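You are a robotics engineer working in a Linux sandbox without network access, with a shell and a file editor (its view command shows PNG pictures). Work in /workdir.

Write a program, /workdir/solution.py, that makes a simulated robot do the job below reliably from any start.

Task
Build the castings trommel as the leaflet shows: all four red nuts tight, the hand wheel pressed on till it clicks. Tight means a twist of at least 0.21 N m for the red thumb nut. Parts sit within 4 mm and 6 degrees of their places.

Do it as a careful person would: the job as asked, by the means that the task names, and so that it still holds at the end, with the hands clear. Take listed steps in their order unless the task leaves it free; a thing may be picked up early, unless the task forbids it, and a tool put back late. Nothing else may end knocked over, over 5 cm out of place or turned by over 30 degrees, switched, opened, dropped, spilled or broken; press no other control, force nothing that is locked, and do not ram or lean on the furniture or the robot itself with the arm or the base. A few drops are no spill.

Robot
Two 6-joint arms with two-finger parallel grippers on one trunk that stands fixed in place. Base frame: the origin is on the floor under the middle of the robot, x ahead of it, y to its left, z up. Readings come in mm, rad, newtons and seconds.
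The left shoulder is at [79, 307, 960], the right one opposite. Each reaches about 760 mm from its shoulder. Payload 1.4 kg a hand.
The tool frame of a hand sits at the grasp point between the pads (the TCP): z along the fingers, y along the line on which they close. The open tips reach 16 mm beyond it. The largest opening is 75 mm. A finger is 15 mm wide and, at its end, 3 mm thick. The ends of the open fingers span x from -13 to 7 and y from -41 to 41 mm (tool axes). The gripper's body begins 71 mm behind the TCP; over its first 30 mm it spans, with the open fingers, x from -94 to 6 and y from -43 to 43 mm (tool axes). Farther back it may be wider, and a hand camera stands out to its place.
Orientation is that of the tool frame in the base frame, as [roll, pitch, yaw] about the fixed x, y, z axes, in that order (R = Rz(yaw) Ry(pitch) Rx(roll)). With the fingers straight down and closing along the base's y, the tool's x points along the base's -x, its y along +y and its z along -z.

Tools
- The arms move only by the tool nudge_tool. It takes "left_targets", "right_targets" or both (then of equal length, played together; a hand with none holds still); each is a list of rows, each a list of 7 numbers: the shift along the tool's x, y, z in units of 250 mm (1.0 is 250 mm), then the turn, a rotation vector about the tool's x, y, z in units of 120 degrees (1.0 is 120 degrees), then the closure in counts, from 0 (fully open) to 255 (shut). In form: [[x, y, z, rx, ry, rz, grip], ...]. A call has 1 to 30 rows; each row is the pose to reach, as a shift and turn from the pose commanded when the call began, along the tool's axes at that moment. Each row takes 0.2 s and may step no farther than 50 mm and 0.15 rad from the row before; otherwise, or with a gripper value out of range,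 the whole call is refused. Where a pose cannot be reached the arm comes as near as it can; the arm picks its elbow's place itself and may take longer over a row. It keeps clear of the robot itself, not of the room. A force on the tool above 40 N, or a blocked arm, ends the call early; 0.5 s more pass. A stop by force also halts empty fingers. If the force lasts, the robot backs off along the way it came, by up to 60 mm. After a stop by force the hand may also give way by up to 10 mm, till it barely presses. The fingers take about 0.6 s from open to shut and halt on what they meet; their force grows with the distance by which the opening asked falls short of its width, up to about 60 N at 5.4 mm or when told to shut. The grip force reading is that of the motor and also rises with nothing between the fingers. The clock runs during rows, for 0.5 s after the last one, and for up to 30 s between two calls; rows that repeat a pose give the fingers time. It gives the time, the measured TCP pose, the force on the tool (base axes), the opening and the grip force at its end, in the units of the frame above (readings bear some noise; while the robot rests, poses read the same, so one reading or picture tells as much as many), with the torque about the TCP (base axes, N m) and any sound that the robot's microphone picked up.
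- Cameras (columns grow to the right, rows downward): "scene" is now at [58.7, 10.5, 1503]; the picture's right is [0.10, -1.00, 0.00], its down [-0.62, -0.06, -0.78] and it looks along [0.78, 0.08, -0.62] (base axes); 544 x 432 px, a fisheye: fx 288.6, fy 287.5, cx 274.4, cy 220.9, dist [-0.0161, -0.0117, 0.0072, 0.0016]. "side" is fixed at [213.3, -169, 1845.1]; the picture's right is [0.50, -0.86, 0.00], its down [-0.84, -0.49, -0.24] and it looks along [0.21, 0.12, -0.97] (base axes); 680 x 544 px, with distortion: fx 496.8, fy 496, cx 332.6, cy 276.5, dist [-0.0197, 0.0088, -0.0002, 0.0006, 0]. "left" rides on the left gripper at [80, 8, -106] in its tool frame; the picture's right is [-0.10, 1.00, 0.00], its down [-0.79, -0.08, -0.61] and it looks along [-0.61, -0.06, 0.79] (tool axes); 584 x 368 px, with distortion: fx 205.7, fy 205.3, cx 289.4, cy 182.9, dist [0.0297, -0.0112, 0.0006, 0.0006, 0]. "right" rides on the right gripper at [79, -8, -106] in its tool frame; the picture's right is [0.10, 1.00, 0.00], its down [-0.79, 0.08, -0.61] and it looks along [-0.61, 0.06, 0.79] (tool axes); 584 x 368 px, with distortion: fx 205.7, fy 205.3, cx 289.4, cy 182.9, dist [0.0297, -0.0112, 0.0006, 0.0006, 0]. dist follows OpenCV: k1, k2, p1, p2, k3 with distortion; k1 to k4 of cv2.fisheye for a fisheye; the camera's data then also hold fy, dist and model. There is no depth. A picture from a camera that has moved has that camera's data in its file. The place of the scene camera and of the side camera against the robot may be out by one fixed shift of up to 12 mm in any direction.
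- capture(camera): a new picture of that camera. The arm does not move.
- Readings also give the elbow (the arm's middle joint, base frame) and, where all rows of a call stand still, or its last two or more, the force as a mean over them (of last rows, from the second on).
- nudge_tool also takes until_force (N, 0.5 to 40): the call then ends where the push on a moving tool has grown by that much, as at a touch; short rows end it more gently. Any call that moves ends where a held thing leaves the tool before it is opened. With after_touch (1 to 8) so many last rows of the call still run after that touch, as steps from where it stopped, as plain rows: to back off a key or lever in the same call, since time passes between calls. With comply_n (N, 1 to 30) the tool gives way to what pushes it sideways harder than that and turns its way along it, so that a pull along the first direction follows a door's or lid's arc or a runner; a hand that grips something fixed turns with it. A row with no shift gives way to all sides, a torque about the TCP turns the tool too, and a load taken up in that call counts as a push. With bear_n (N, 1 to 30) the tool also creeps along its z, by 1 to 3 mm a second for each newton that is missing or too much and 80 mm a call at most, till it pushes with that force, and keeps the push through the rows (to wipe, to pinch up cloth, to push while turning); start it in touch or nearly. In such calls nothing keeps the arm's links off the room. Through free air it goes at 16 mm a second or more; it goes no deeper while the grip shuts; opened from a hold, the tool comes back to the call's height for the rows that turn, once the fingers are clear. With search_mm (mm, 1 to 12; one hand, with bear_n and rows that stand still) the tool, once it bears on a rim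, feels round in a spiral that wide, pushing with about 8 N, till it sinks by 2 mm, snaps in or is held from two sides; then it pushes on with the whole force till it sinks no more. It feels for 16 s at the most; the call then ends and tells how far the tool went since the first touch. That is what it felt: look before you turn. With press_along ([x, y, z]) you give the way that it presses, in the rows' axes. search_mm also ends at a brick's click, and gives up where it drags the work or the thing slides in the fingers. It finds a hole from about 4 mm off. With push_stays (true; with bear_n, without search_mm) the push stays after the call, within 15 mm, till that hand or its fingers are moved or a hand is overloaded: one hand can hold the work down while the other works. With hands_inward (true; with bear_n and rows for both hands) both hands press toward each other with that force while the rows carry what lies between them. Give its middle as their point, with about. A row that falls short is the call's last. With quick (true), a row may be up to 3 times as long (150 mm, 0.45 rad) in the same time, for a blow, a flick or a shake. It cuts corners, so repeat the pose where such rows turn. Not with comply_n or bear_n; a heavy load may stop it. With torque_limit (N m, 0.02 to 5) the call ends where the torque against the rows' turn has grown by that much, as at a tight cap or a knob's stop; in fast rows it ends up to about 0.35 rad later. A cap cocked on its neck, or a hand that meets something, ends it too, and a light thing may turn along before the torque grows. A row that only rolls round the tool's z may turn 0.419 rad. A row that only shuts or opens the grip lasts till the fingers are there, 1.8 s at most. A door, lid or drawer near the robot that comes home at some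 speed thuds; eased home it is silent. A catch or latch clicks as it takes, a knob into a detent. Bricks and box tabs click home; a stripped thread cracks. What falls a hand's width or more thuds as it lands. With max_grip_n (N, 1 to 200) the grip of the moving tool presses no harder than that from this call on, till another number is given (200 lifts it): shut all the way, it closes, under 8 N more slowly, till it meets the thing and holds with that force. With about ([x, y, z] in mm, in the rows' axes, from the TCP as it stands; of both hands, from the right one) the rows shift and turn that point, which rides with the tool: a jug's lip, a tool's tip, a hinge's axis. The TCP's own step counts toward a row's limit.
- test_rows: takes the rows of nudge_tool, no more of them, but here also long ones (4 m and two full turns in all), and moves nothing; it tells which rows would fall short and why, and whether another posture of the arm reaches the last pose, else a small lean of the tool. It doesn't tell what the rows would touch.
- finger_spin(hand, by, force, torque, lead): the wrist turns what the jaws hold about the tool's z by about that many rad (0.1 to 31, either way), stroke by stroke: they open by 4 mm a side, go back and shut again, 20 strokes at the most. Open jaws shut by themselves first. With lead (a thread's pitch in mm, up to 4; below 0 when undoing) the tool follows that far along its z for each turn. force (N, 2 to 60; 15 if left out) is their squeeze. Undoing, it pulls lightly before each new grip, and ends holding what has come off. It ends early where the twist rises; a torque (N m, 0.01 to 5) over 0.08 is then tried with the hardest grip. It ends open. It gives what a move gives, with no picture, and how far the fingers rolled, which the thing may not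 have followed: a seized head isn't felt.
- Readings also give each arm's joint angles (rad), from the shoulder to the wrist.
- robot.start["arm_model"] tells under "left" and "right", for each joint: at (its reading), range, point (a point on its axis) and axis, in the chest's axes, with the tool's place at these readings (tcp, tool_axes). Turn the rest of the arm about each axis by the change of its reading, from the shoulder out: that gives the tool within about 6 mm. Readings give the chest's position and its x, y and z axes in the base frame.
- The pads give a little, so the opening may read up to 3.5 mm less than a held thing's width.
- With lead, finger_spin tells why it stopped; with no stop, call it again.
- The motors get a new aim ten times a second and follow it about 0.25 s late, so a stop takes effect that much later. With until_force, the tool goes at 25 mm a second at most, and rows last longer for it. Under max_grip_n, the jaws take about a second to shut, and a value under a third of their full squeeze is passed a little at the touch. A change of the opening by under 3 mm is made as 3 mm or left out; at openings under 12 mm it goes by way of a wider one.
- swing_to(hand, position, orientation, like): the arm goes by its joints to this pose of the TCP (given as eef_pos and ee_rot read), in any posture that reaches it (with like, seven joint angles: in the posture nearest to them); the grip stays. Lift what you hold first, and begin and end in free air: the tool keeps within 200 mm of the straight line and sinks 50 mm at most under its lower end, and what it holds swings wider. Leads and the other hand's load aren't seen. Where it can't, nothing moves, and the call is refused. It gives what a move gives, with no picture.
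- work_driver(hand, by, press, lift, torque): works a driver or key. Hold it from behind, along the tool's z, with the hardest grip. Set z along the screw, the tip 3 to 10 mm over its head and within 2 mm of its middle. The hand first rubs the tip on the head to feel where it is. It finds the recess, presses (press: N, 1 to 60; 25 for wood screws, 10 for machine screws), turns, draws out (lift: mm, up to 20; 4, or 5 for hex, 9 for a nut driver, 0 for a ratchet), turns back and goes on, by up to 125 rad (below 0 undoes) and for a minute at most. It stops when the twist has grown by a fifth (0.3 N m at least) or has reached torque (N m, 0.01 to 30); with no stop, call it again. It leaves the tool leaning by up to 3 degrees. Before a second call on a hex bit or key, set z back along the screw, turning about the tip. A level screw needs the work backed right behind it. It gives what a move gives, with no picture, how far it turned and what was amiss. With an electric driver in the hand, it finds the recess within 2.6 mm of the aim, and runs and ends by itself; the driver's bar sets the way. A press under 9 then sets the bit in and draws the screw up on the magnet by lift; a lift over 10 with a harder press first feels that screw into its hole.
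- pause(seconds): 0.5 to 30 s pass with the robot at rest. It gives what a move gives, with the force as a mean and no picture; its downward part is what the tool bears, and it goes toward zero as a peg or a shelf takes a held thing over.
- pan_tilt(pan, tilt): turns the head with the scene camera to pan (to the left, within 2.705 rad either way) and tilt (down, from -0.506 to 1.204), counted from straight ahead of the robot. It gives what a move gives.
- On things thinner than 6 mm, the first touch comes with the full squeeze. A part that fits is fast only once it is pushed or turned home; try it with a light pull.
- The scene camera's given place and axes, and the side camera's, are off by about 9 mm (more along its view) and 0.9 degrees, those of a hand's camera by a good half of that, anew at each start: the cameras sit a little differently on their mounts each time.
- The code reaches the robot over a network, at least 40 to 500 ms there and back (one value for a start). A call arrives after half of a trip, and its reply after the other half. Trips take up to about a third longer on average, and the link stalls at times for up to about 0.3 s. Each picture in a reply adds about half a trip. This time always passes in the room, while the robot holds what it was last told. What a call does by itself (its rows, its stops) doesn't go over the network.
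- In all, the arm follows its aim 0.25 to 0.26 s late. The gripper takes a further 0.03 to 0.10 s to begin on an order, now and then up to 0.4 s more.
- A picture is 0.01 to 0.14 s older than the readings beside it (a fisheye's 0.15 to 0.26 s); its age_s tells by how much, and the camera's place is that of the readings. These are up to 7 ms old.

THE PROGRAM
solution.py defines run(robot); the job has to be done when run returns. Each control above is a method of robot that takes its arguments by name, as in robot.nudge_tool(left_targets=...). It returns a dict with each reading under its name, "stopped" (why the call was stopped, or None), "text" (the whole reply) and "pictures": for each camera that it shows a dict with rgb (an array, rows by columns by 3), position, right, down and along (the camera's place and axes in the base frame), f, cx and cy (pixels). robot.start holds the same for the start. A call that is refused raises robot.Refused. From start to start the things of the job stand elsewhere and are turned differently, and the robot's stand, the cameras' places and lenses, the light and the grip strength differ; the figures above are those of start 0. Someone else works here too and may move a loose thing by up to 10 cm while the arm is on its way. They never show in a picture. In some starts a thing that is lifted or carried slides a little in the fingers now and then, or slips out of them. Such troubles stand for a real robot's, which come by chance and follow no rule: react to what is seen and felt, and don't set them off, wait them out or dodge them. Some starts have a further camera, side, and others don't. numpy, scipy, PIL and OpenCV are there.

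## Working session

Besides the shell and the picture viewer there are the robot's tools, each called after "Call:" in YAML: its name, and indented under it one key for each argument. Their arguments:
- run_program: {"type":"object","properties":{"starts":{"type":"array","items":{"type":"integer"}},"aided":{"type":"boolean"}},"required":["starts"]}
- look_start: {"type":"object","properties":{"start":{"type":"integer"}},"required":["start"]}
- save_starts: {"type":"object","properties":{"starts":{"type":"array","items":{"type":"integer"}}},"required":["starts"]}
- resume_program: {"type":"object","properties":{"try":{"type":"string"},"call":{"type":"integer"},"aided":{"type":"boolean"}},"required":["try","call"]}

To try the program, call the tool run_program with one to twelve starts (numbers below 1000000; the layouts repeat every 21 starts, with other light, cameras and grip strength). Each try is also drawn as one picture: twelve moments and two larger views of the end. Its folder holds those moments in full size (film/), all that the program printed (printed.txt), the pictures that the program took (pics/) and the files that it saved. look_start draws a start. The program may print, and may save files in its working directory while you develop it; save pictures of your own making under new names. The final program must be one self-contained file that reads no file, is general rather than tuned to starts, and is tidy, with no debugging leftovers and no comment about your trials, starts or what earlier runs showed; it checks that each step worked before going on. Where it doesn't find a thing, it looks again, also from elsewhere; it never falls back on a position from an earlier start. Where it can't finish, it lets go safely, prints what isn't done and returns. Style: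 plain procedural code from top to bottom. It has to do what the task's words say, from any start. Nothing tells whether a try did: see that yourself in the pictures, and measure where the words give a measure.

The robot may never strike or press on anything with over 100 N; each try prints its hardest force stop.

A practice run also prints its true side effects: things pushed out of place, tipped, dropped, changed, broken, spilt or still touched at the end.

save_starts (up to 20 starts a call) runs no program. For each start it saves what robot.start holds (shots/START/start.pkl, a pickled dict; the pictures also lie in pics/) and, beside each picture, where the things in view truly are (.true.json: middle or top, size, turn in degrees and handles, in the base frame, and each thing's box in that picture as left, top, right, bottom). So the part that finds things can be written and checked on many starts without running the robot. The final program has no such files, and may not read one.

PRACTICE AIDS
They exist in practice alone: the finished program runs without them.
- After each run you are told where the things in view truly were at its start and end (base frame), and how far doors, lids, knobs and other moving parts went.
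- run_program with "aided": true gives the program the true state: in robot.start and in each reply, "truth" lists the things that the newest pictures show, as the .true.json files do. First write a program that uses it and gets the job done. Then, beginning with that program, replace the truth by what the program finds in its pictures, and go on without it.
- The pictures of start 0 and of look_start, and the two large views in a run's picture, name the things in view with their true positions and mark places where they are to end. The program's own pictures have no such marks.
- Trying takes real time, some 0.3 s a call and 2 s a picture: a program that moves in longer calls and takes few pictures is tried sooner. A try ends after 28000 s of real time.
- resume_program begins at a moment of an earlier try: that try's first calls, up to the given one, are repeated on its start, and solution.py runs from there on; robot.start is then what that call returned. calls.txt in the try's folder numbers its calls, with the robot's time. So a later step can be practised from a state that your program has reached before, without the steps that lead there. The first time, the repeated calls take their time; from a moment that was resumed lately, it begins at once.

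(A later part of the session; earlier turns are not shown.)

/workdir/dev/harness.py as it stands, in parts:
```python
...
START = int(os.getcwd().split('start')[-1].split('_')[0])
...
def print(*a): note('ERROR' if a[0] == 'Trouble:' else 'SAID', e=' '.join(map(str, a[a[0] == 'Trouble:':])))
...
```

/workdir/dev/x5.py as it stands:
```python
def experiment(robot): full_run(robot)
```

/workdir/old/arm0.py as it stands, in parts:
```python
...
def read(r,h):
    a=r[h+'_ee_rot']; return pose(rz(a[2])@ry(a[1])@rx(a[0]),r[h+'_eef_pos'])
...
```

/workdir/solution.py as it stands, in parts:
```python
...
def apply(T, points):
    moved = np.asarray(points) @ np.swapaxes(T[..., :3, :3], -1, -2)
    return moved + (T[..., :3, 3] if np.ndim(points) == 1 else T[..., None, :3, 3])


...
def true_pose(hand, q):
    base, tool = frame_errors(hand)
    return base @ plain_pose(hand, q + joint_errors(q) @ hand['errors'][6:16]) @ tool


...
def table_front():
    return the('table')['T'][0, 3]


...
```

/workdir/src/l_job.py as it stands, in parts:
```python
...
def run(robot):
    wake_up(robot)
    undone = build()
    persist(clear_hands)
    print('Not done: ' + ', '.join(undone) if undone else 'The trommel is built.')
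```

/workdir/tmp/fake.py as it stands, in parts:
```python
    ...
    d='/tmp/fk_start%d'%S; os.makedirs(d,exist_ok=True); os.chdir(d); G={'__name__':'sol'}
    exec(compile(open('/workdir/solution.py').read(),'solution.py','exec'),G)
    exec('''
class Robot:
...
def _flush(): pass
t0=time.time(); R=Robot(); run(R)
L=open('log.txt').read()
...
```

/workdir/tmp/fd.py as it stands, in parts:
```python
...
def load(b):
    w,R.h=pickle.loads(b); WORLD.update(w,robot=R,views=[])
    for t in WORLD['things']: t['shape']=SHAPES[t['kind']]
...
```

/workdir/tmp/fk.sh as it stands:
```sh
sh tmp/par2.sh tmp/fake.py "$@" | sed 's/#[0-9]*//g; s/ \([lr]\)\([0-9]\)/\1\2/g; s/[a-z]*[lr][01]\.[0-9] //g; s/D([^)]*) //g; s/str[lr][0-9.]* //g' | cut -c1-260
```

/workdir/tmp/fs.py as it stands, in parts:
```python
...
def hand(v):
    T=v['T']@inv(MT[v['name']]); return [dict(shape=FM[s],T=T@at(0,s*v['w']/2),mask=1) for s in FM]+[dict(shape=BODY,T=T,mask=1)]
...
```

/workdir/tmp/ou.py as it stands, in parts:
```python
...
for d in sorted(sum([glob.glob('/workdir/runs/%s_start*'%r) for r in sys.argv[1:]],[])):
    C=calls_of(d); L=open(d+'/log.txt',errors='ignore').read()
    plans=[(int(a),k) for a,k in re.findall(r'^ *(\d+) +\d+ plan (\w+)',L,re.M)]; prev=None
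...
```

View /workdir/runs/019_start1158/film.png

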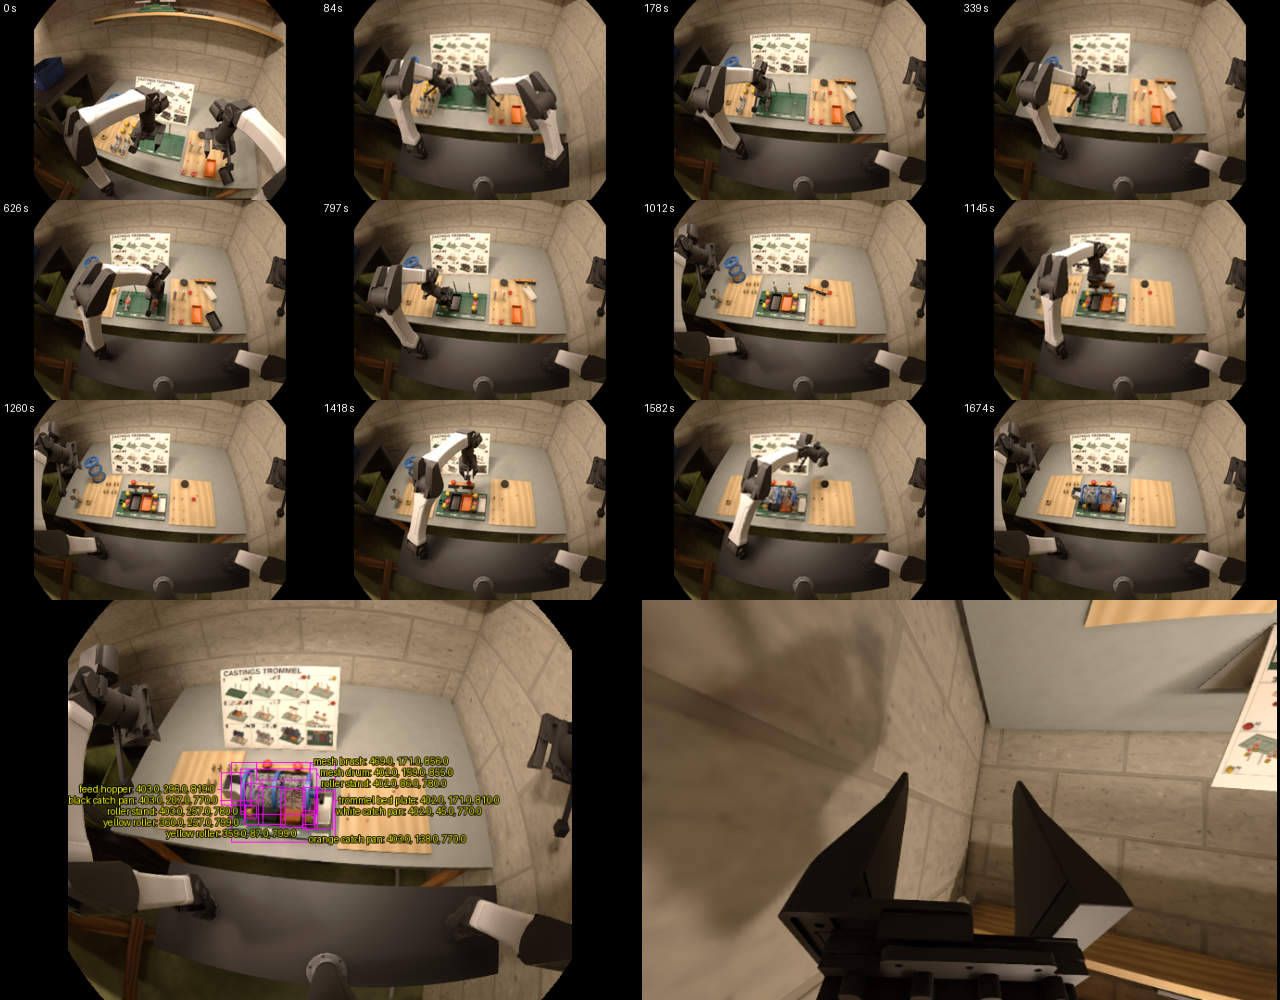

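```bash
cd /workdir && ls runs/019_start1158 runs/019_start1158/film && ls runs/019_start1158/pics | tail -8 && ls runs/019_start1158/pics | wc -l && cat runs/019_start1158/pics/$(ls runs/019_start1158/pics | grep json | tail -1); sed -n 395,520p runs/019_start1158/calls.txt | awk '{printf "%s:%s:%s ", $1,int($2),substr($4,1,3)}'
```

```text
runs/019_start1158:
calls.txt
film
film.png
pics
printed.txt
solution.py

runs/019_start1158/film:
00_0s.png
01_84s.png
02_178s.png
03_339s.png
04_626s.png
05_797s.png
06_1012s.png
07_1145s.png
08_1260s.png
09_1418s.png
10_1582s.png
11_1674s.png
755_left.json
755_left.png
761_right.json
761_right.png
773_left.json
773_left.png
776_left.json
776_left.png
346
{"position": [305.2, 261.6, 1060.6], "right": [0.1398, 0.9894, 0.0396], "down": [0.6642, -0.1234, 0.7373], "along": [0.7343, -0.0767, -0.6744], "f": 205.7, "cx": 289.4, "cy": 182.9, "fy": 205.3, "dist": [0.0297, -0.0112, 0.0006, 0.0006, 0], "model": "radial", "age_s": 0.13}395:878:nud 396:880:nud 397:882:nud 398:882:cap 399:883:cap 400:887:nud 401:892:nud 402:892:cap 403:894:nud 404:897:nud 405:898:nud 406:900:nud 407:906:nud 408:906:cap 409:908:nud 410:908:cap 411:913:nud 412:913:cap 413:917:nud 414:923:nud 415:926:nud 416:926:cap 417:930:nud 418:931:cap 419:934:nud 420:940:nud 421:944:nud 422:946:nud 423:948:nud 424:948:cap 425:948:cap 426:956:nud 427:960:nud 428:960:cap 429:962:nud 430:965:nud 431:966:nud 432:968:nud 433:973:nud 434:973:cap 435:975:nud 436:975:cap 437:980:nud 438:984:nud 439:986:nud 440:988:nud 441:988:cap 442:988:cap 443:992:nud 444:996:nud 445:996:cap 446:998:nud 447:1001:nud 448:1002:nud 449:1004:nud 450:1007:nud 451:1008:nud 452:1012:nud 453:1012:cap 454:1012:cap 455:1012:cap 456:1016:nud 457:1016:cap 458:1019:nud 459:1019:cap 460:1023:nud 461:1023:cap 462:1026:nud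 463:1028:nud 464:1030:nud 465:1031:nud 466:1033:nud 467:1034:nud 468:1039:nud 469:1039:cap 470:1039:cap 471:1039:cap 472:1043:nud 473:1043:cap 474:1046:nud 475:1046:cap 476:1051:nud 477:1056:nud 478:1056:cap 479:1059:nud 480:1061:nud 481:1063:nud 482:1064:nud 483:1072:nud 484:1074:nud 485:1074:cap 486:1077:nud 487:1077:cap 488:1081:nud 489:1082:nud 490:1084:nud 491:1086:nud 492:1086:cap 493:1086:cap 494:1093:nud 495:1093:cap 496:1096:nud 497:1098:nud 498:1099:nud 499:1101:nud 500:1105:nud 501:1105:cap 502:1108:nud 503:1108:cap 504:1113:nud 505:1113:cap 506:1117:nud 507:1122:nud 508:1123:nud 509:1127:nud 510:1129:nud 511:1131:nud 512:1131:cap 513:1135:nud 514:1135:cap 515:1138:nud 516:1140:nud 517:1145:nud 518:1150:nud 519:1156:nud 520:1162:nud 
```

```bash
cd /workdir && ls runs/019_start1158/pics | grep png | tr '\n' ' ' | sed 's/.png//g; s/_left/l/g; s/_right/r/g; s/_scene/s/g; s/_side/d/g'; echo; ls runs/019_start1156/pics | grep png | tr '\n' ' ' | sed 's/.png//g; s/_left/l/g; s/_right/r/g; s/_scene/s/g; s/_side/d/g'; cat zoom.py
```

```text
000l 000r 000s 000d 006s 007s 009r 012r 014r 017r 021l 023l 026l 028l 029s 033r 039l 054l 055r 064s 066r 069r 071r 074r 077l 080l 082l 085l 086s 088l 095l 097l 103l 104s 106l 113l 115l 121l 122s 124l 131l 133l 136r 143l 145l 216l 217s 220r 226r 229r 231l 237r 241l 309l 310s 312l 318l 320l 325l 326s 328l 334l 336l 342l 345l 347l 348s 350l 356l 358l 364l 365s 367l 373l 375l 380l 381s 383l 390l 392l 397l 398s 400l 406l 408l 412l 414r 421l 422s 425r 431r 433r 439r 440s 443l 449l 451l 453r 457l 460r 466l 467s 470l 476l 478l 483l 484s 487r 495s 496s 497s 499l 501l 503l 511s 512s 513s 515r 517r 520l 527l 529l 534l 535s 537l 543l 545l 547r 554l 556l 594l 595s 598r 604s 605s 606s 608r 610r 612r 618r 620r 622l 628r 631l 664l 665s 667l 674l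 678l 681r 689r 691r 697r 698s 701l 708l 710l 714l 718l 722l 727l 731l 737s 738s 740r 742r 744r 750r 753l 755l 761r 773l 776l 
# zoom.py RUN_startS:n:kind[:half] ... -> tmp/v.png : crops centred on the (held or nearest) thing, with overlays of it and the bed
exec(open('/workdir/snap.py').read().split("if __name__")[0])
ims=[]; cache={}
for a in sys.argv[1:]:
    run,n,kind,*h=a.split(':'); h=int(h[0]) if h else 50; run=run.replace('_','_start')
    if run not in cache: cache={run:{p['n']:p for p in snaps(run) if 'png' in p}}
    p=cache[run][int(n)]; v=snap_view(p); th,parts=snap_things(p); ks=kind.split(',')
    c=[t for t in th if t['kind']==ks[0]]
    if c: t=min(c,key=lambda t:(not t['held'],norm(centre_of(t)-v['T'][:3,3]))); u,w=pixels(v,centre_of(t)[None])[0]
    else: t=dict(th[0],T=at(0,0,-9000),shape=SHAPES['nut']); u,w=pixels(v,np.array([[float(x) for x in ks[:3]]]))[0]
    H,W=v['rgb'].shape[:2]
    u=int(np.clip(u,h,W-h)); w=int(np.clip(w,h,H-h))
    ims.append(label(cv2.resize(overlay(v,[t]+[x for x in th if x['kind'] in ks[1:]],th+parts,170/h,(u-h,w-h,u+h,w+h)),(340,340)),n))
save('/workdir/tmp/v.png',grid(ims,4))
```

```bash
cd /workdir && cat > tmp/mont.py <<'EOF'
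# mont.py cols scale RUN_S:pic[:x0,y0,x1,y1] ... -> tmp/v.png
import sys,glob,cv2,numpy as np
cols,sc=int(sys.argv[1]),float(sys.argv[2]); ims=[]
for a in sys.argv[3:]:
    run,n,*c=a.split(':'); f=glob.glob('/workdir/runs/%s/pics/%03d_*.png'%(run.replace('_','_start'),int(n)))[0]; im=cv2.imread(f)
    if c: x0,y0,x1,y1=map(int,c[0].split(',')); im=im[y0:y1,x0:x1]
    W,H=int(584*sc),int(368*sc); k=min(W/im.shape[1],H/im.shape[0]); im=cv2.resize(im,None,fx=k,fy=k,interpolation=cv2.INTER_CUBIC)
    o=np.zeros((H,W,3),np.uint8); o[:im.shape[0],:im.shape[1]]=im[:H,:W]; cv2.putText(o,run[4:]+':'+n,(4,16),0,0.55,(0,255,255),1); ims.append(o)
while len(ims)%cols: ims.append(0*ims[0])
cv2.imwrite('/workdir/tmp/v.png',np.vstack([np.hstack(ims[i:i+cols]) for i in range(0,len(ims),cols)]))
EOF
python3 tmp/mont.py 3 0.8 019_1156:550 019_1156:556 019_1156:560 019_1156:562 019_1156:570 019_1156:574 019_1158:470 019_1158:483 019_1158:487 019_1158:520 019_1158:527 019_1158:547
```

```text
(no output)
```

View /workdir/tmp/v.png

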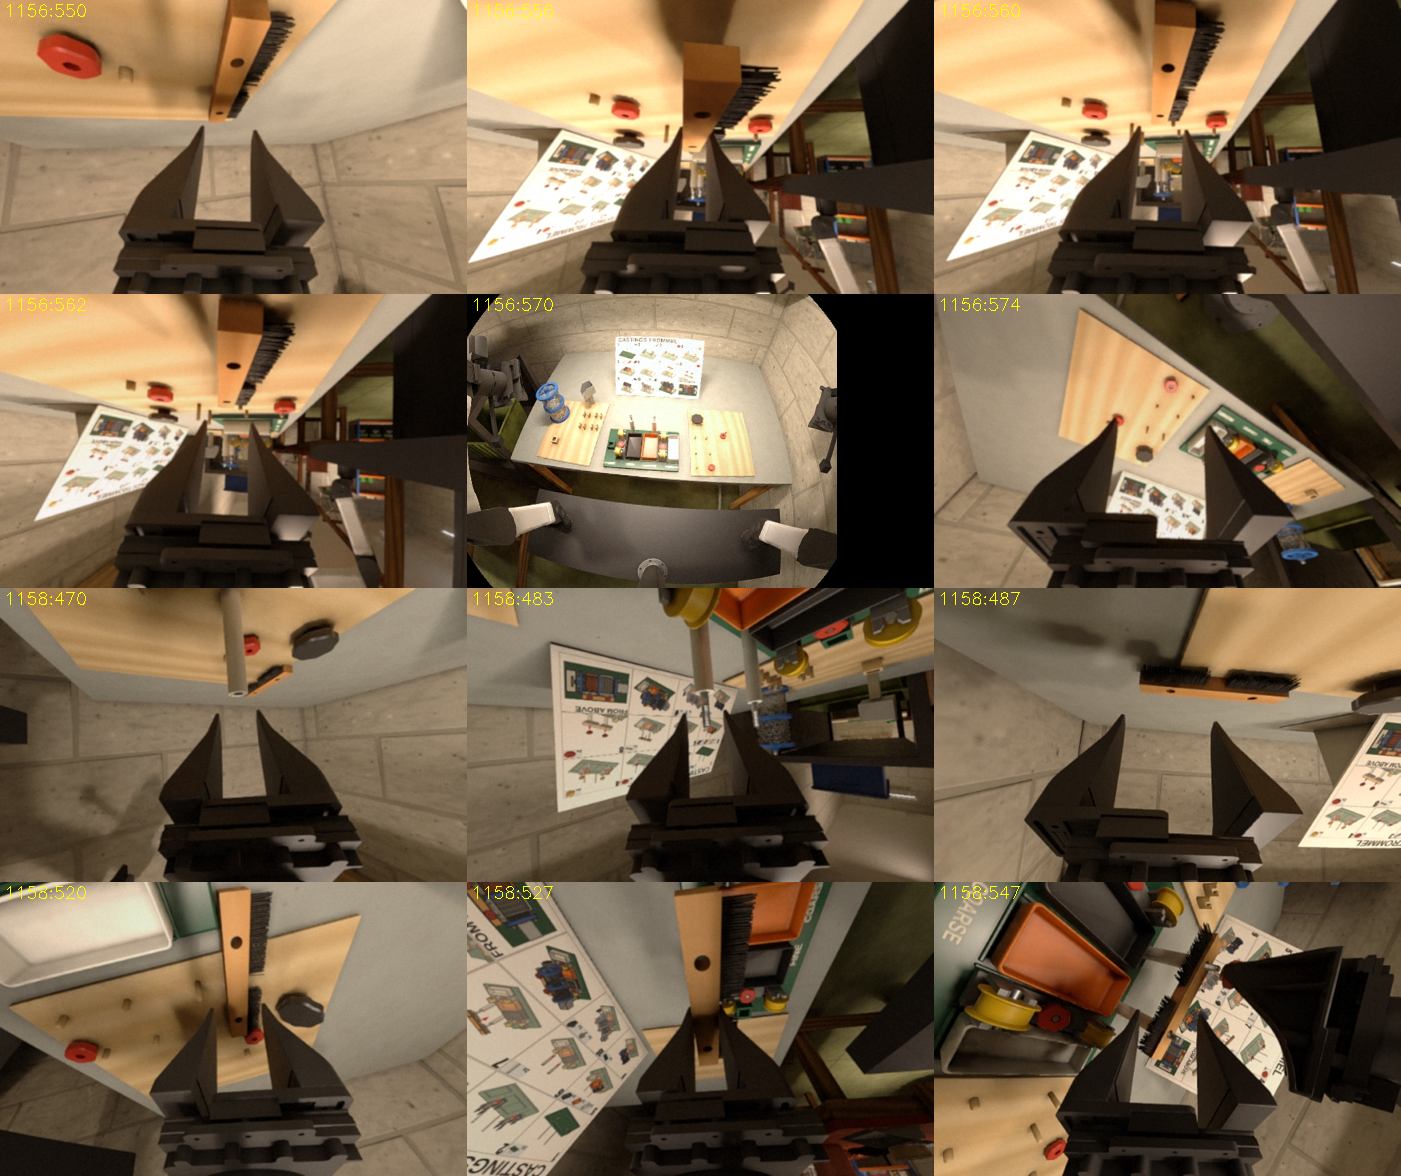

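```bash
cd /workdir && ls runs/019_start1156/film; sed -n 505,545p runs/019_start1156/calls.txt | awk '{printf "%s:%s:%s ", $1,$2,substr($4,1,3)}'; echo; for n in 550 556 560 562; do cat runs/019_start1156/pics/${n}_right.json | cut -c1-150; echo; done; for s in 1155 1157 1160 1164; do ls runs/019_start$s/pics | grep png | tr '\n' ' ' | sed 's/.png//g; s/_left/l/g; s/_right/r/g; s/_scene/s/g; s/_side/d/g' | rev | cut -c1-260 | rev; echo; done; python3 tmp/mont.py 3 0.8 019_1156:556:230,30,430,190 019_1156:560:230,0,430,160 019_1158:547:190,40,400,220 019_1158:529 019_1158:534 019_1158:622 019_1158:628 019_1158:631 019_1158:556
```

```text
00_0s.png
01_73s.png
02_132s.png
03_259s.png
04_426s.png
05_623s.png
06_746s.png
07_952s.png
08_1127s.png
09_1232s.png
10_1244s.png
11_1299s.png
505:1078.8:cap 506:1079.1:cap 507:1085.4:nud 508:1085.5:cap 509:1088.0:nud 510:1090.4:nud 511:1091.6:nud 512:1093.4:nud 513:1099.9:nud 514:1100.0:cap 515:1103.9:nud 516:1105.9:nud 517:1107.7:nud 518:1107.8:cap 519:1110.0:nud 520:1110.1:cap 521:1112.8:nud 522:1115.2:nud 523:1116.4:nud 524:1118.2:nud 525:1120.7:nud 526:1121.7:nud 527:1125.9:nud 528:1126.0:cap 529:1126.3:cap 530:1126.5:cap 531:1129.7:nud 532:1129.8:cap 533:1133.1:nud 534:1133.2:cap 535:1138.2:nud 536:1138.3:cap 537:1141.7:nud 538:1141.8:cap 539:1145.8:nud 540:1145.9:cap 541:1148.9:nud 542:1149.0:cap 543:1155.2:nud 544:1158.4:nud 545:1158.5:cap 
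{"position": [563.3, -131.1, 852.1], "right": [0.9318, 0.3358, 0.1378], "down": [-0.0595, -0.2332, 0.9706], "along": [0.3581, -0.9126, -0.1973], "f": 

{"position": [385.7, -422.9, 840.9], "right": [-0.9724, 0.218, -0.0832], "down": [-0.03, 0.2364, 0.9712], "along": [0.2314, 0.9469, -0.2233], "f": 205

{"position": [380.6, -445.0, 848.6], "right": [-0.9779, 0.2048, -0.0405], "down": [0.0047, 0.2156, 0.9765], "along": [0.2087, 0.9548, -0.2118], "f": 2

{"position": [375.4, -450.5, 823.8], "right": [-0.9732, 0.2183, -0.0721], "down": [-0.0586, 0.0679, 0.9959], "along": [0.2224, 0.9735, -0.0533], "f": 




bash: rev: command not found
bash: rev: command not found
bash: rev: command not found
bash: rev: command not found
bash: rev: command not found
bash: rev: command not found
bash: rev: command not found
bash: rev: command not found
```

View /workdir/tmp/v.png

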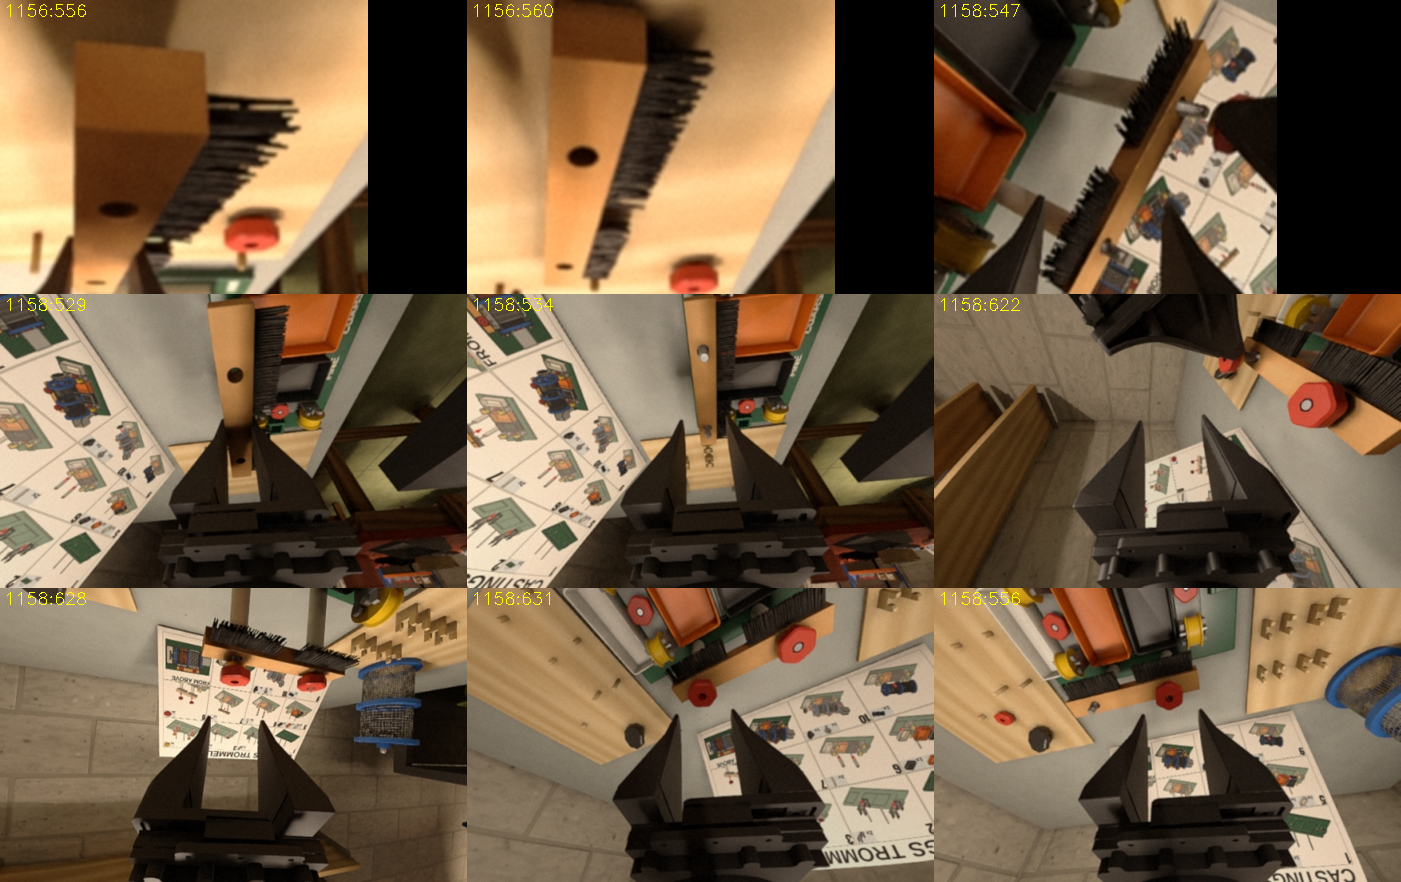

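```bash
cd /workdir && export OMP_NUM_THREADS=1 OPENBLAS_NUM_THREADS=1 && nproc && cat tmp/par2.sh && python3 - <<'EOF'
s=open('/workdir/tmp/fake.py').read()
s=s.replace("open('/workdir/solution.py').read()","open(os.environ.get('SOL','/workdir/tmp/dev_sol.py')).read()")
s=s.replace("t0=time.time(); R=Robot(); run(R)","""CAR=[]
def route(hand,goal,opening,_r=route):
    q=_r(hand,goal,opening); t=hand['holds']
    if t: CAR.append((t['kind'],hand['name'],table_front(),apply(true_pose(hand,np.r_[[hand['q']],q])@t['local'],t['shape']['centre'])))
    return q
t0=time.time(); R=Robot(); run(R); pickle.dump(CAR,open('/tmp/car_%s_%d.pkl'%(os.environ.get('TAG','a'),START),'wb'))""")
open('/workdir/tmp/fake2.py','w').write(s)
EOF
cat > devb.sh <<'EOF'
#!/bin/bash
cd /workdir; cat src/[a-z]_*.py dev/harness.py dev/x5.py > tmp/dev_sol.py; python3 -m py_compile tmp/dev_sol.py
EOF
chmod +x devb.sh; ./devb.sh; sed 's/fake.py/fake2.py/' tmp/fk.sh > tmp/fk2.sh; time TAG=a sh tmp/fk2.sh 1 2 3 4 5 6 7 8 9 10 11 12 13 14 15 16 17 18 19 20
cat > tmp/car.py <<'EOF'
import sys,glob,pickle,numpy as np,collections
for tag in sys.argv[1].split(','):
    K=collections.defaultdict(list); W=[]
    for f in glob.glob('/tmp/car_%s_*.pkl'%tag):
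        for kind,h,front,p in pickle.load(open(f,'rb')):
            hgt=np.maximum(p[:,2]-760,0); v=np.gradient(p[:,0])/0.2; land=p[:,0]+v*(np.sqrt(2*hgt/9810)+0.08)-front
            r=1/(1+np.exp(land/(8+0.13*hgt))); K[kind].append((r.mean(),(p[:,0]-front).min(),min(p[0,0],p[-1,0])-front,p[:,2].max(),max(p[0,2],p[-1,2]),len(p)))
            W.append((r.mean(),f[9:-4],kind,h,int(front),p[0].round(),p[p[:,0].argmin()].round(),p[p[:,2].argmax()].round(),p[-1].round(),len(p)))
    print(tag,'kind n risk minmargin endmargin top endtop rows')
    for k,v in K.items(): v=np.array(v); print('%-10s %3d %.3f'%(k,len(v),v[:,0].mean()),v[:,1:].mean(0).round())
    print('all %.4f'%np.mean([w[0] for w in W]))
for w in sorted(W,key=lambda w:-w[0])[:int(sys.argv[2])]: print('%.2f'%w[0],*w[1:])
EOF
python3 tmp/car.py a 22
```

```text
1
# par2.sh script args... : splits the args over two processes
export OMP_NUM_THREADS=1 OPENBLAS_NUM_THREADS=1; s=$1; shift
[ $# = 0 ] && set -- $(seq 0 20) 013:7 013:8 013:10 013:15 013:18 013:19 013:33 013:54 013:75 013:117 013:180 013:201 010:37 010:58 010:96 010:138 010:159 012:243
n=$(( ($#+1)/2 )); a=$(echo "$@" | cut -d' ' -f1-$n); b=$(echo "$@" | cut -s -d' ' -f$((n+1))-)
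(python3 $s $a > tmp/o1.txt 2>&1 & python3 $s $b > tmp/o2.txt 2>&1; wait); cat tmp/o1.txt tmp/o2.txt
1 cpu 24 sim 1584 sta linf brur4.7 hopl5.5* 
2 cpu 24 sim 1523 drul3.6 
3 cpu 23 sim 1547 brur2.5 drul5.0* 
4 cpu 18 sim 1515 stal3.5 roll3.0 
5 cpu 23 sim 1548 stal3.0 brur6.7* brur2.8 
6 cpu 25 sim 1606 sta linf nut rinf brur3.0 hopl7.8* 
7 cpu 31 sim 1682 nut rinf stal6.0* roll4.3 roll5.5 drul5.0* 
8 cpu 30 sim 1659 sta linf nutr5.2* brur2.0 drul2.3 
9 cpu 26 sim 1608 sta linf nut rinf 
10 cpu 26 sim 1634 nut rinf stal12.5* 
11 cpu 21 sim 1568 stal3.0 stal3.5 brur6.2* drul4.6* 
12 cpu 19 sim 1485 stal3.5 brur2.0 
13 cpu 33 sim 1611 sta linf brur2.5 drul4.6* 
14 cpu 20 sim 1529 stal3.8 
15 cpu 32 sim 1669 sta linf brur2.0 nutl8.5 drul4.6* 
16 cpu 26 sim 1549 stal3.6 drul2.4 
17 cpu 25 sim 1534 stal3.5 
18 cpu 23 sim 1617 brur2.0 hop linf hopl8.5* 
19 cpu 32 sim 1598 stal3.5 stal3.0 drul4.9* ERR(no clear way for the left arm) drul4.9* 
20 cpu 25 sim 1562 
a kind n risk minmargin endmargin top endtop rows
stand       48 0.044 [ 68.  91. 916. 828.  20.]
nut         85 0.003 [133. 136. 901. 858.  17.]
roller      80 0.016 [132. 151. 889. 847.  14.]
black_pan   20 0.043 [ 47.  94. 952. 805.  25.]
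orange_pan  20 0.086 [ 46. 104. 980. 805.  36.]
white_pan   20 0.018 [ 94. 151. 889. 805.  24.]
post        40 0.002 [198. 201. 974. 949.  17.]
brush       22 0.001 [201. 203. 927. 900.  19.]
drum        27 0.045 [  88.  165. 1051.  891.   49.]
hopper      24 0.024 [ 86. 107. 886. 860.  18.]
wheel       20 0.039 [ 97. 151. 911. 856.  29.]
all 0.0229
0.36 a_7 stand left 289 [331. 351. 817.] [284. 451. 858.] [300. 506. 866.] [362. 514. 798.] 24
0.31 a_20 stand left 315 [485. 462. 815.] [207. 204. 965.] [ 395.  270. 1000.] [427.  13. 831.] 30
0.26 a_4 stand left 313 [331. 462. 813.] [268. 424. 913.] [ 349.   79. 1026.] [423. -13. 831.] 23
0.26 a_15 roller left 286 [565. 255. 809.] [262. 165. 859.] [290. 243. 963.] [368.  69. 847.] 20
0.25 a_18 orange_pan right 335 [ 434. -199.  805.] [ 273. -275.  921.] [384.  63. 964.] [430.  93. 797.] 24
0.22 a_9 white_pan right 255 [ 568. -390.  804.] [ 184. -166.  926.] [ 184. -166.  926.] [430. -73. 797.] 61
0.20 a_1 hopper left 308 [405. 347. 854.] [260. 305. 934.] [260. 305. 934.] [418. 196. 865.] 29
0.20 a_15 orange_pan right 286 [ 392. -354.  805.] [ 264.   13. 1035.] [ 264.   13. 1035.] [410. -50. 797.] 24
0.20 a_1 stand left 308 [379. 470. 815.] [274. 413. 839.] [334.  60. 878.] [418. -13. 831.] 20
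0.20 a_7 orange_pan right 289 [ 383. -313.  805.] [ 258. -293.  905.] [ 317.   18. 1011.] [410. -21. 797.] 22
0.20 a_4 black_pan right 313 [ 461. -373.  805.] [ 239. -120.  921.] [267. -94. 923.] [423. 106. 797.] 28
0.19 a_8 orange_pan right 309 [ 417. -272.  805.] [ 303.    5. 1065.] [ 303.    5. 1065.] [419.  30. 797.] 40
0.18 a_2 orange_pan right 303 [ 399. -277.  805.] [ 330. -224.  900.] [334. -26. 995.] [414.  20. 797.] 74
0.18 a_15 wheel right 286 [ 559. -366.  802.] [ 285. -249.  826.] [ 373. -198.  928.] [ 410. -165.  856.] 27
0.18 a_2 drum left 303 [584. 469. 891.] [ 213.  105. 1007.] [ 596.  209. 1054.] [414.  42. 883.] 57
0.16 a_6 orange_pan right 302 [ 391. -337.  805.] [ 281. -351.  925.] [356.  -0. 959.] [412. -20. 797.] 23
0.15 a_18 drum left 335 [670. 599. 890.] [271. 196. 993.] [ 597.  222. 1067.] [430. 115. 883.] 54
0.14 a_10 hopper left 290 [684. 304. 845.] [270. 165. 919.] [292. 156. 920.] [410. 137. 865.] 31
0.13 a_5 stand left 256 [312. 590. 817.] [227. 560. 983.] [227. 560. 983.] [411.  69. 831.] 40
0.13 a_18 stand left 335 [438. 574. 815.] [339. 114. 867.] [360. 472. 868.] [430.  42. 831.] 20
0.13 a_20 black_pan right 315 [ 427. -333.  805.] [ 311. -325.  845.] [372.  29. 872.] [427. 132. 797.] 35
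0.13 a_6 wheel right 302 [ 537. -339.  802.] [ 324. -181.  934.] [ 324. -181.  934.] [ 412. -135.  855.] 29
real	4m21.164s
user	8m22.716s
sys	0m3.839s
```

```bash
cd /workdir && for f in runs/01[2-8]_start*/log.txt; do grep -H "ERROR e=the .* slipped" $f | sed 's/runs\///; s/\/log.txt//; s/ERROR e=the//; s/slipped.*//'; done | tr -s ' ' | tr '\n' ';'
```

```text
013_start201: 32 86 stand ;014_start1050: 373 898 roller ;014_start1053: 610 1417 brush ;014_start1053: 814 1922 hopper ;014_start1056: 397 957 black_pan ;014_start1069: 582 1503 drum ;015_start1072: 160 354 nut ;015_start1072: 353 829 roller ;015_start1072: 500 1153 post ;015_start1073: 295 692 roller ;015_start1073: 407 912 orange_pan ;015_start1073: 792 1780 wheel ;015_start1076: 203 470 nut ;015_start1076: 495 1129 post ;015_start1076: 687 1552 nut ;015_start1076: 811 1843 drum ;015_start1077: 389 847 roller ;015_start1077: 550 1170 nut ;015_start1079: 380 821 roller ;015_start1079: 469 1009 black_pan ;015_start1080: 468 1029 white_pan ;015_start1080: 556 1198 post ;015_start1080: 707 1519 nut ;015_start1083: 233 604 roller ;015_start1083: 393 952 post ;015_start1083: 594 1474 wheel ;015_start1085: 115 252 nut ;015_start1086: 49 114 stand ;015_start1086: 521 1200 orange_pan ;015_start1086: 575 1304 post ;015_start1087: 255 559 nut ;015_start1087: 395 866 roller ;015_start1087: 713 1607 hopper ;015_start1088: 398 918 white_pan ;015_start1088: 588 1307 post ;015_start1088: 642 1413 nut ;015_start1089: 389 976 roller ;015_start1089: 601 1522 nut ;016_start1096: 651 1775 drum ;018_start1141: 126 304 stand ;
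```

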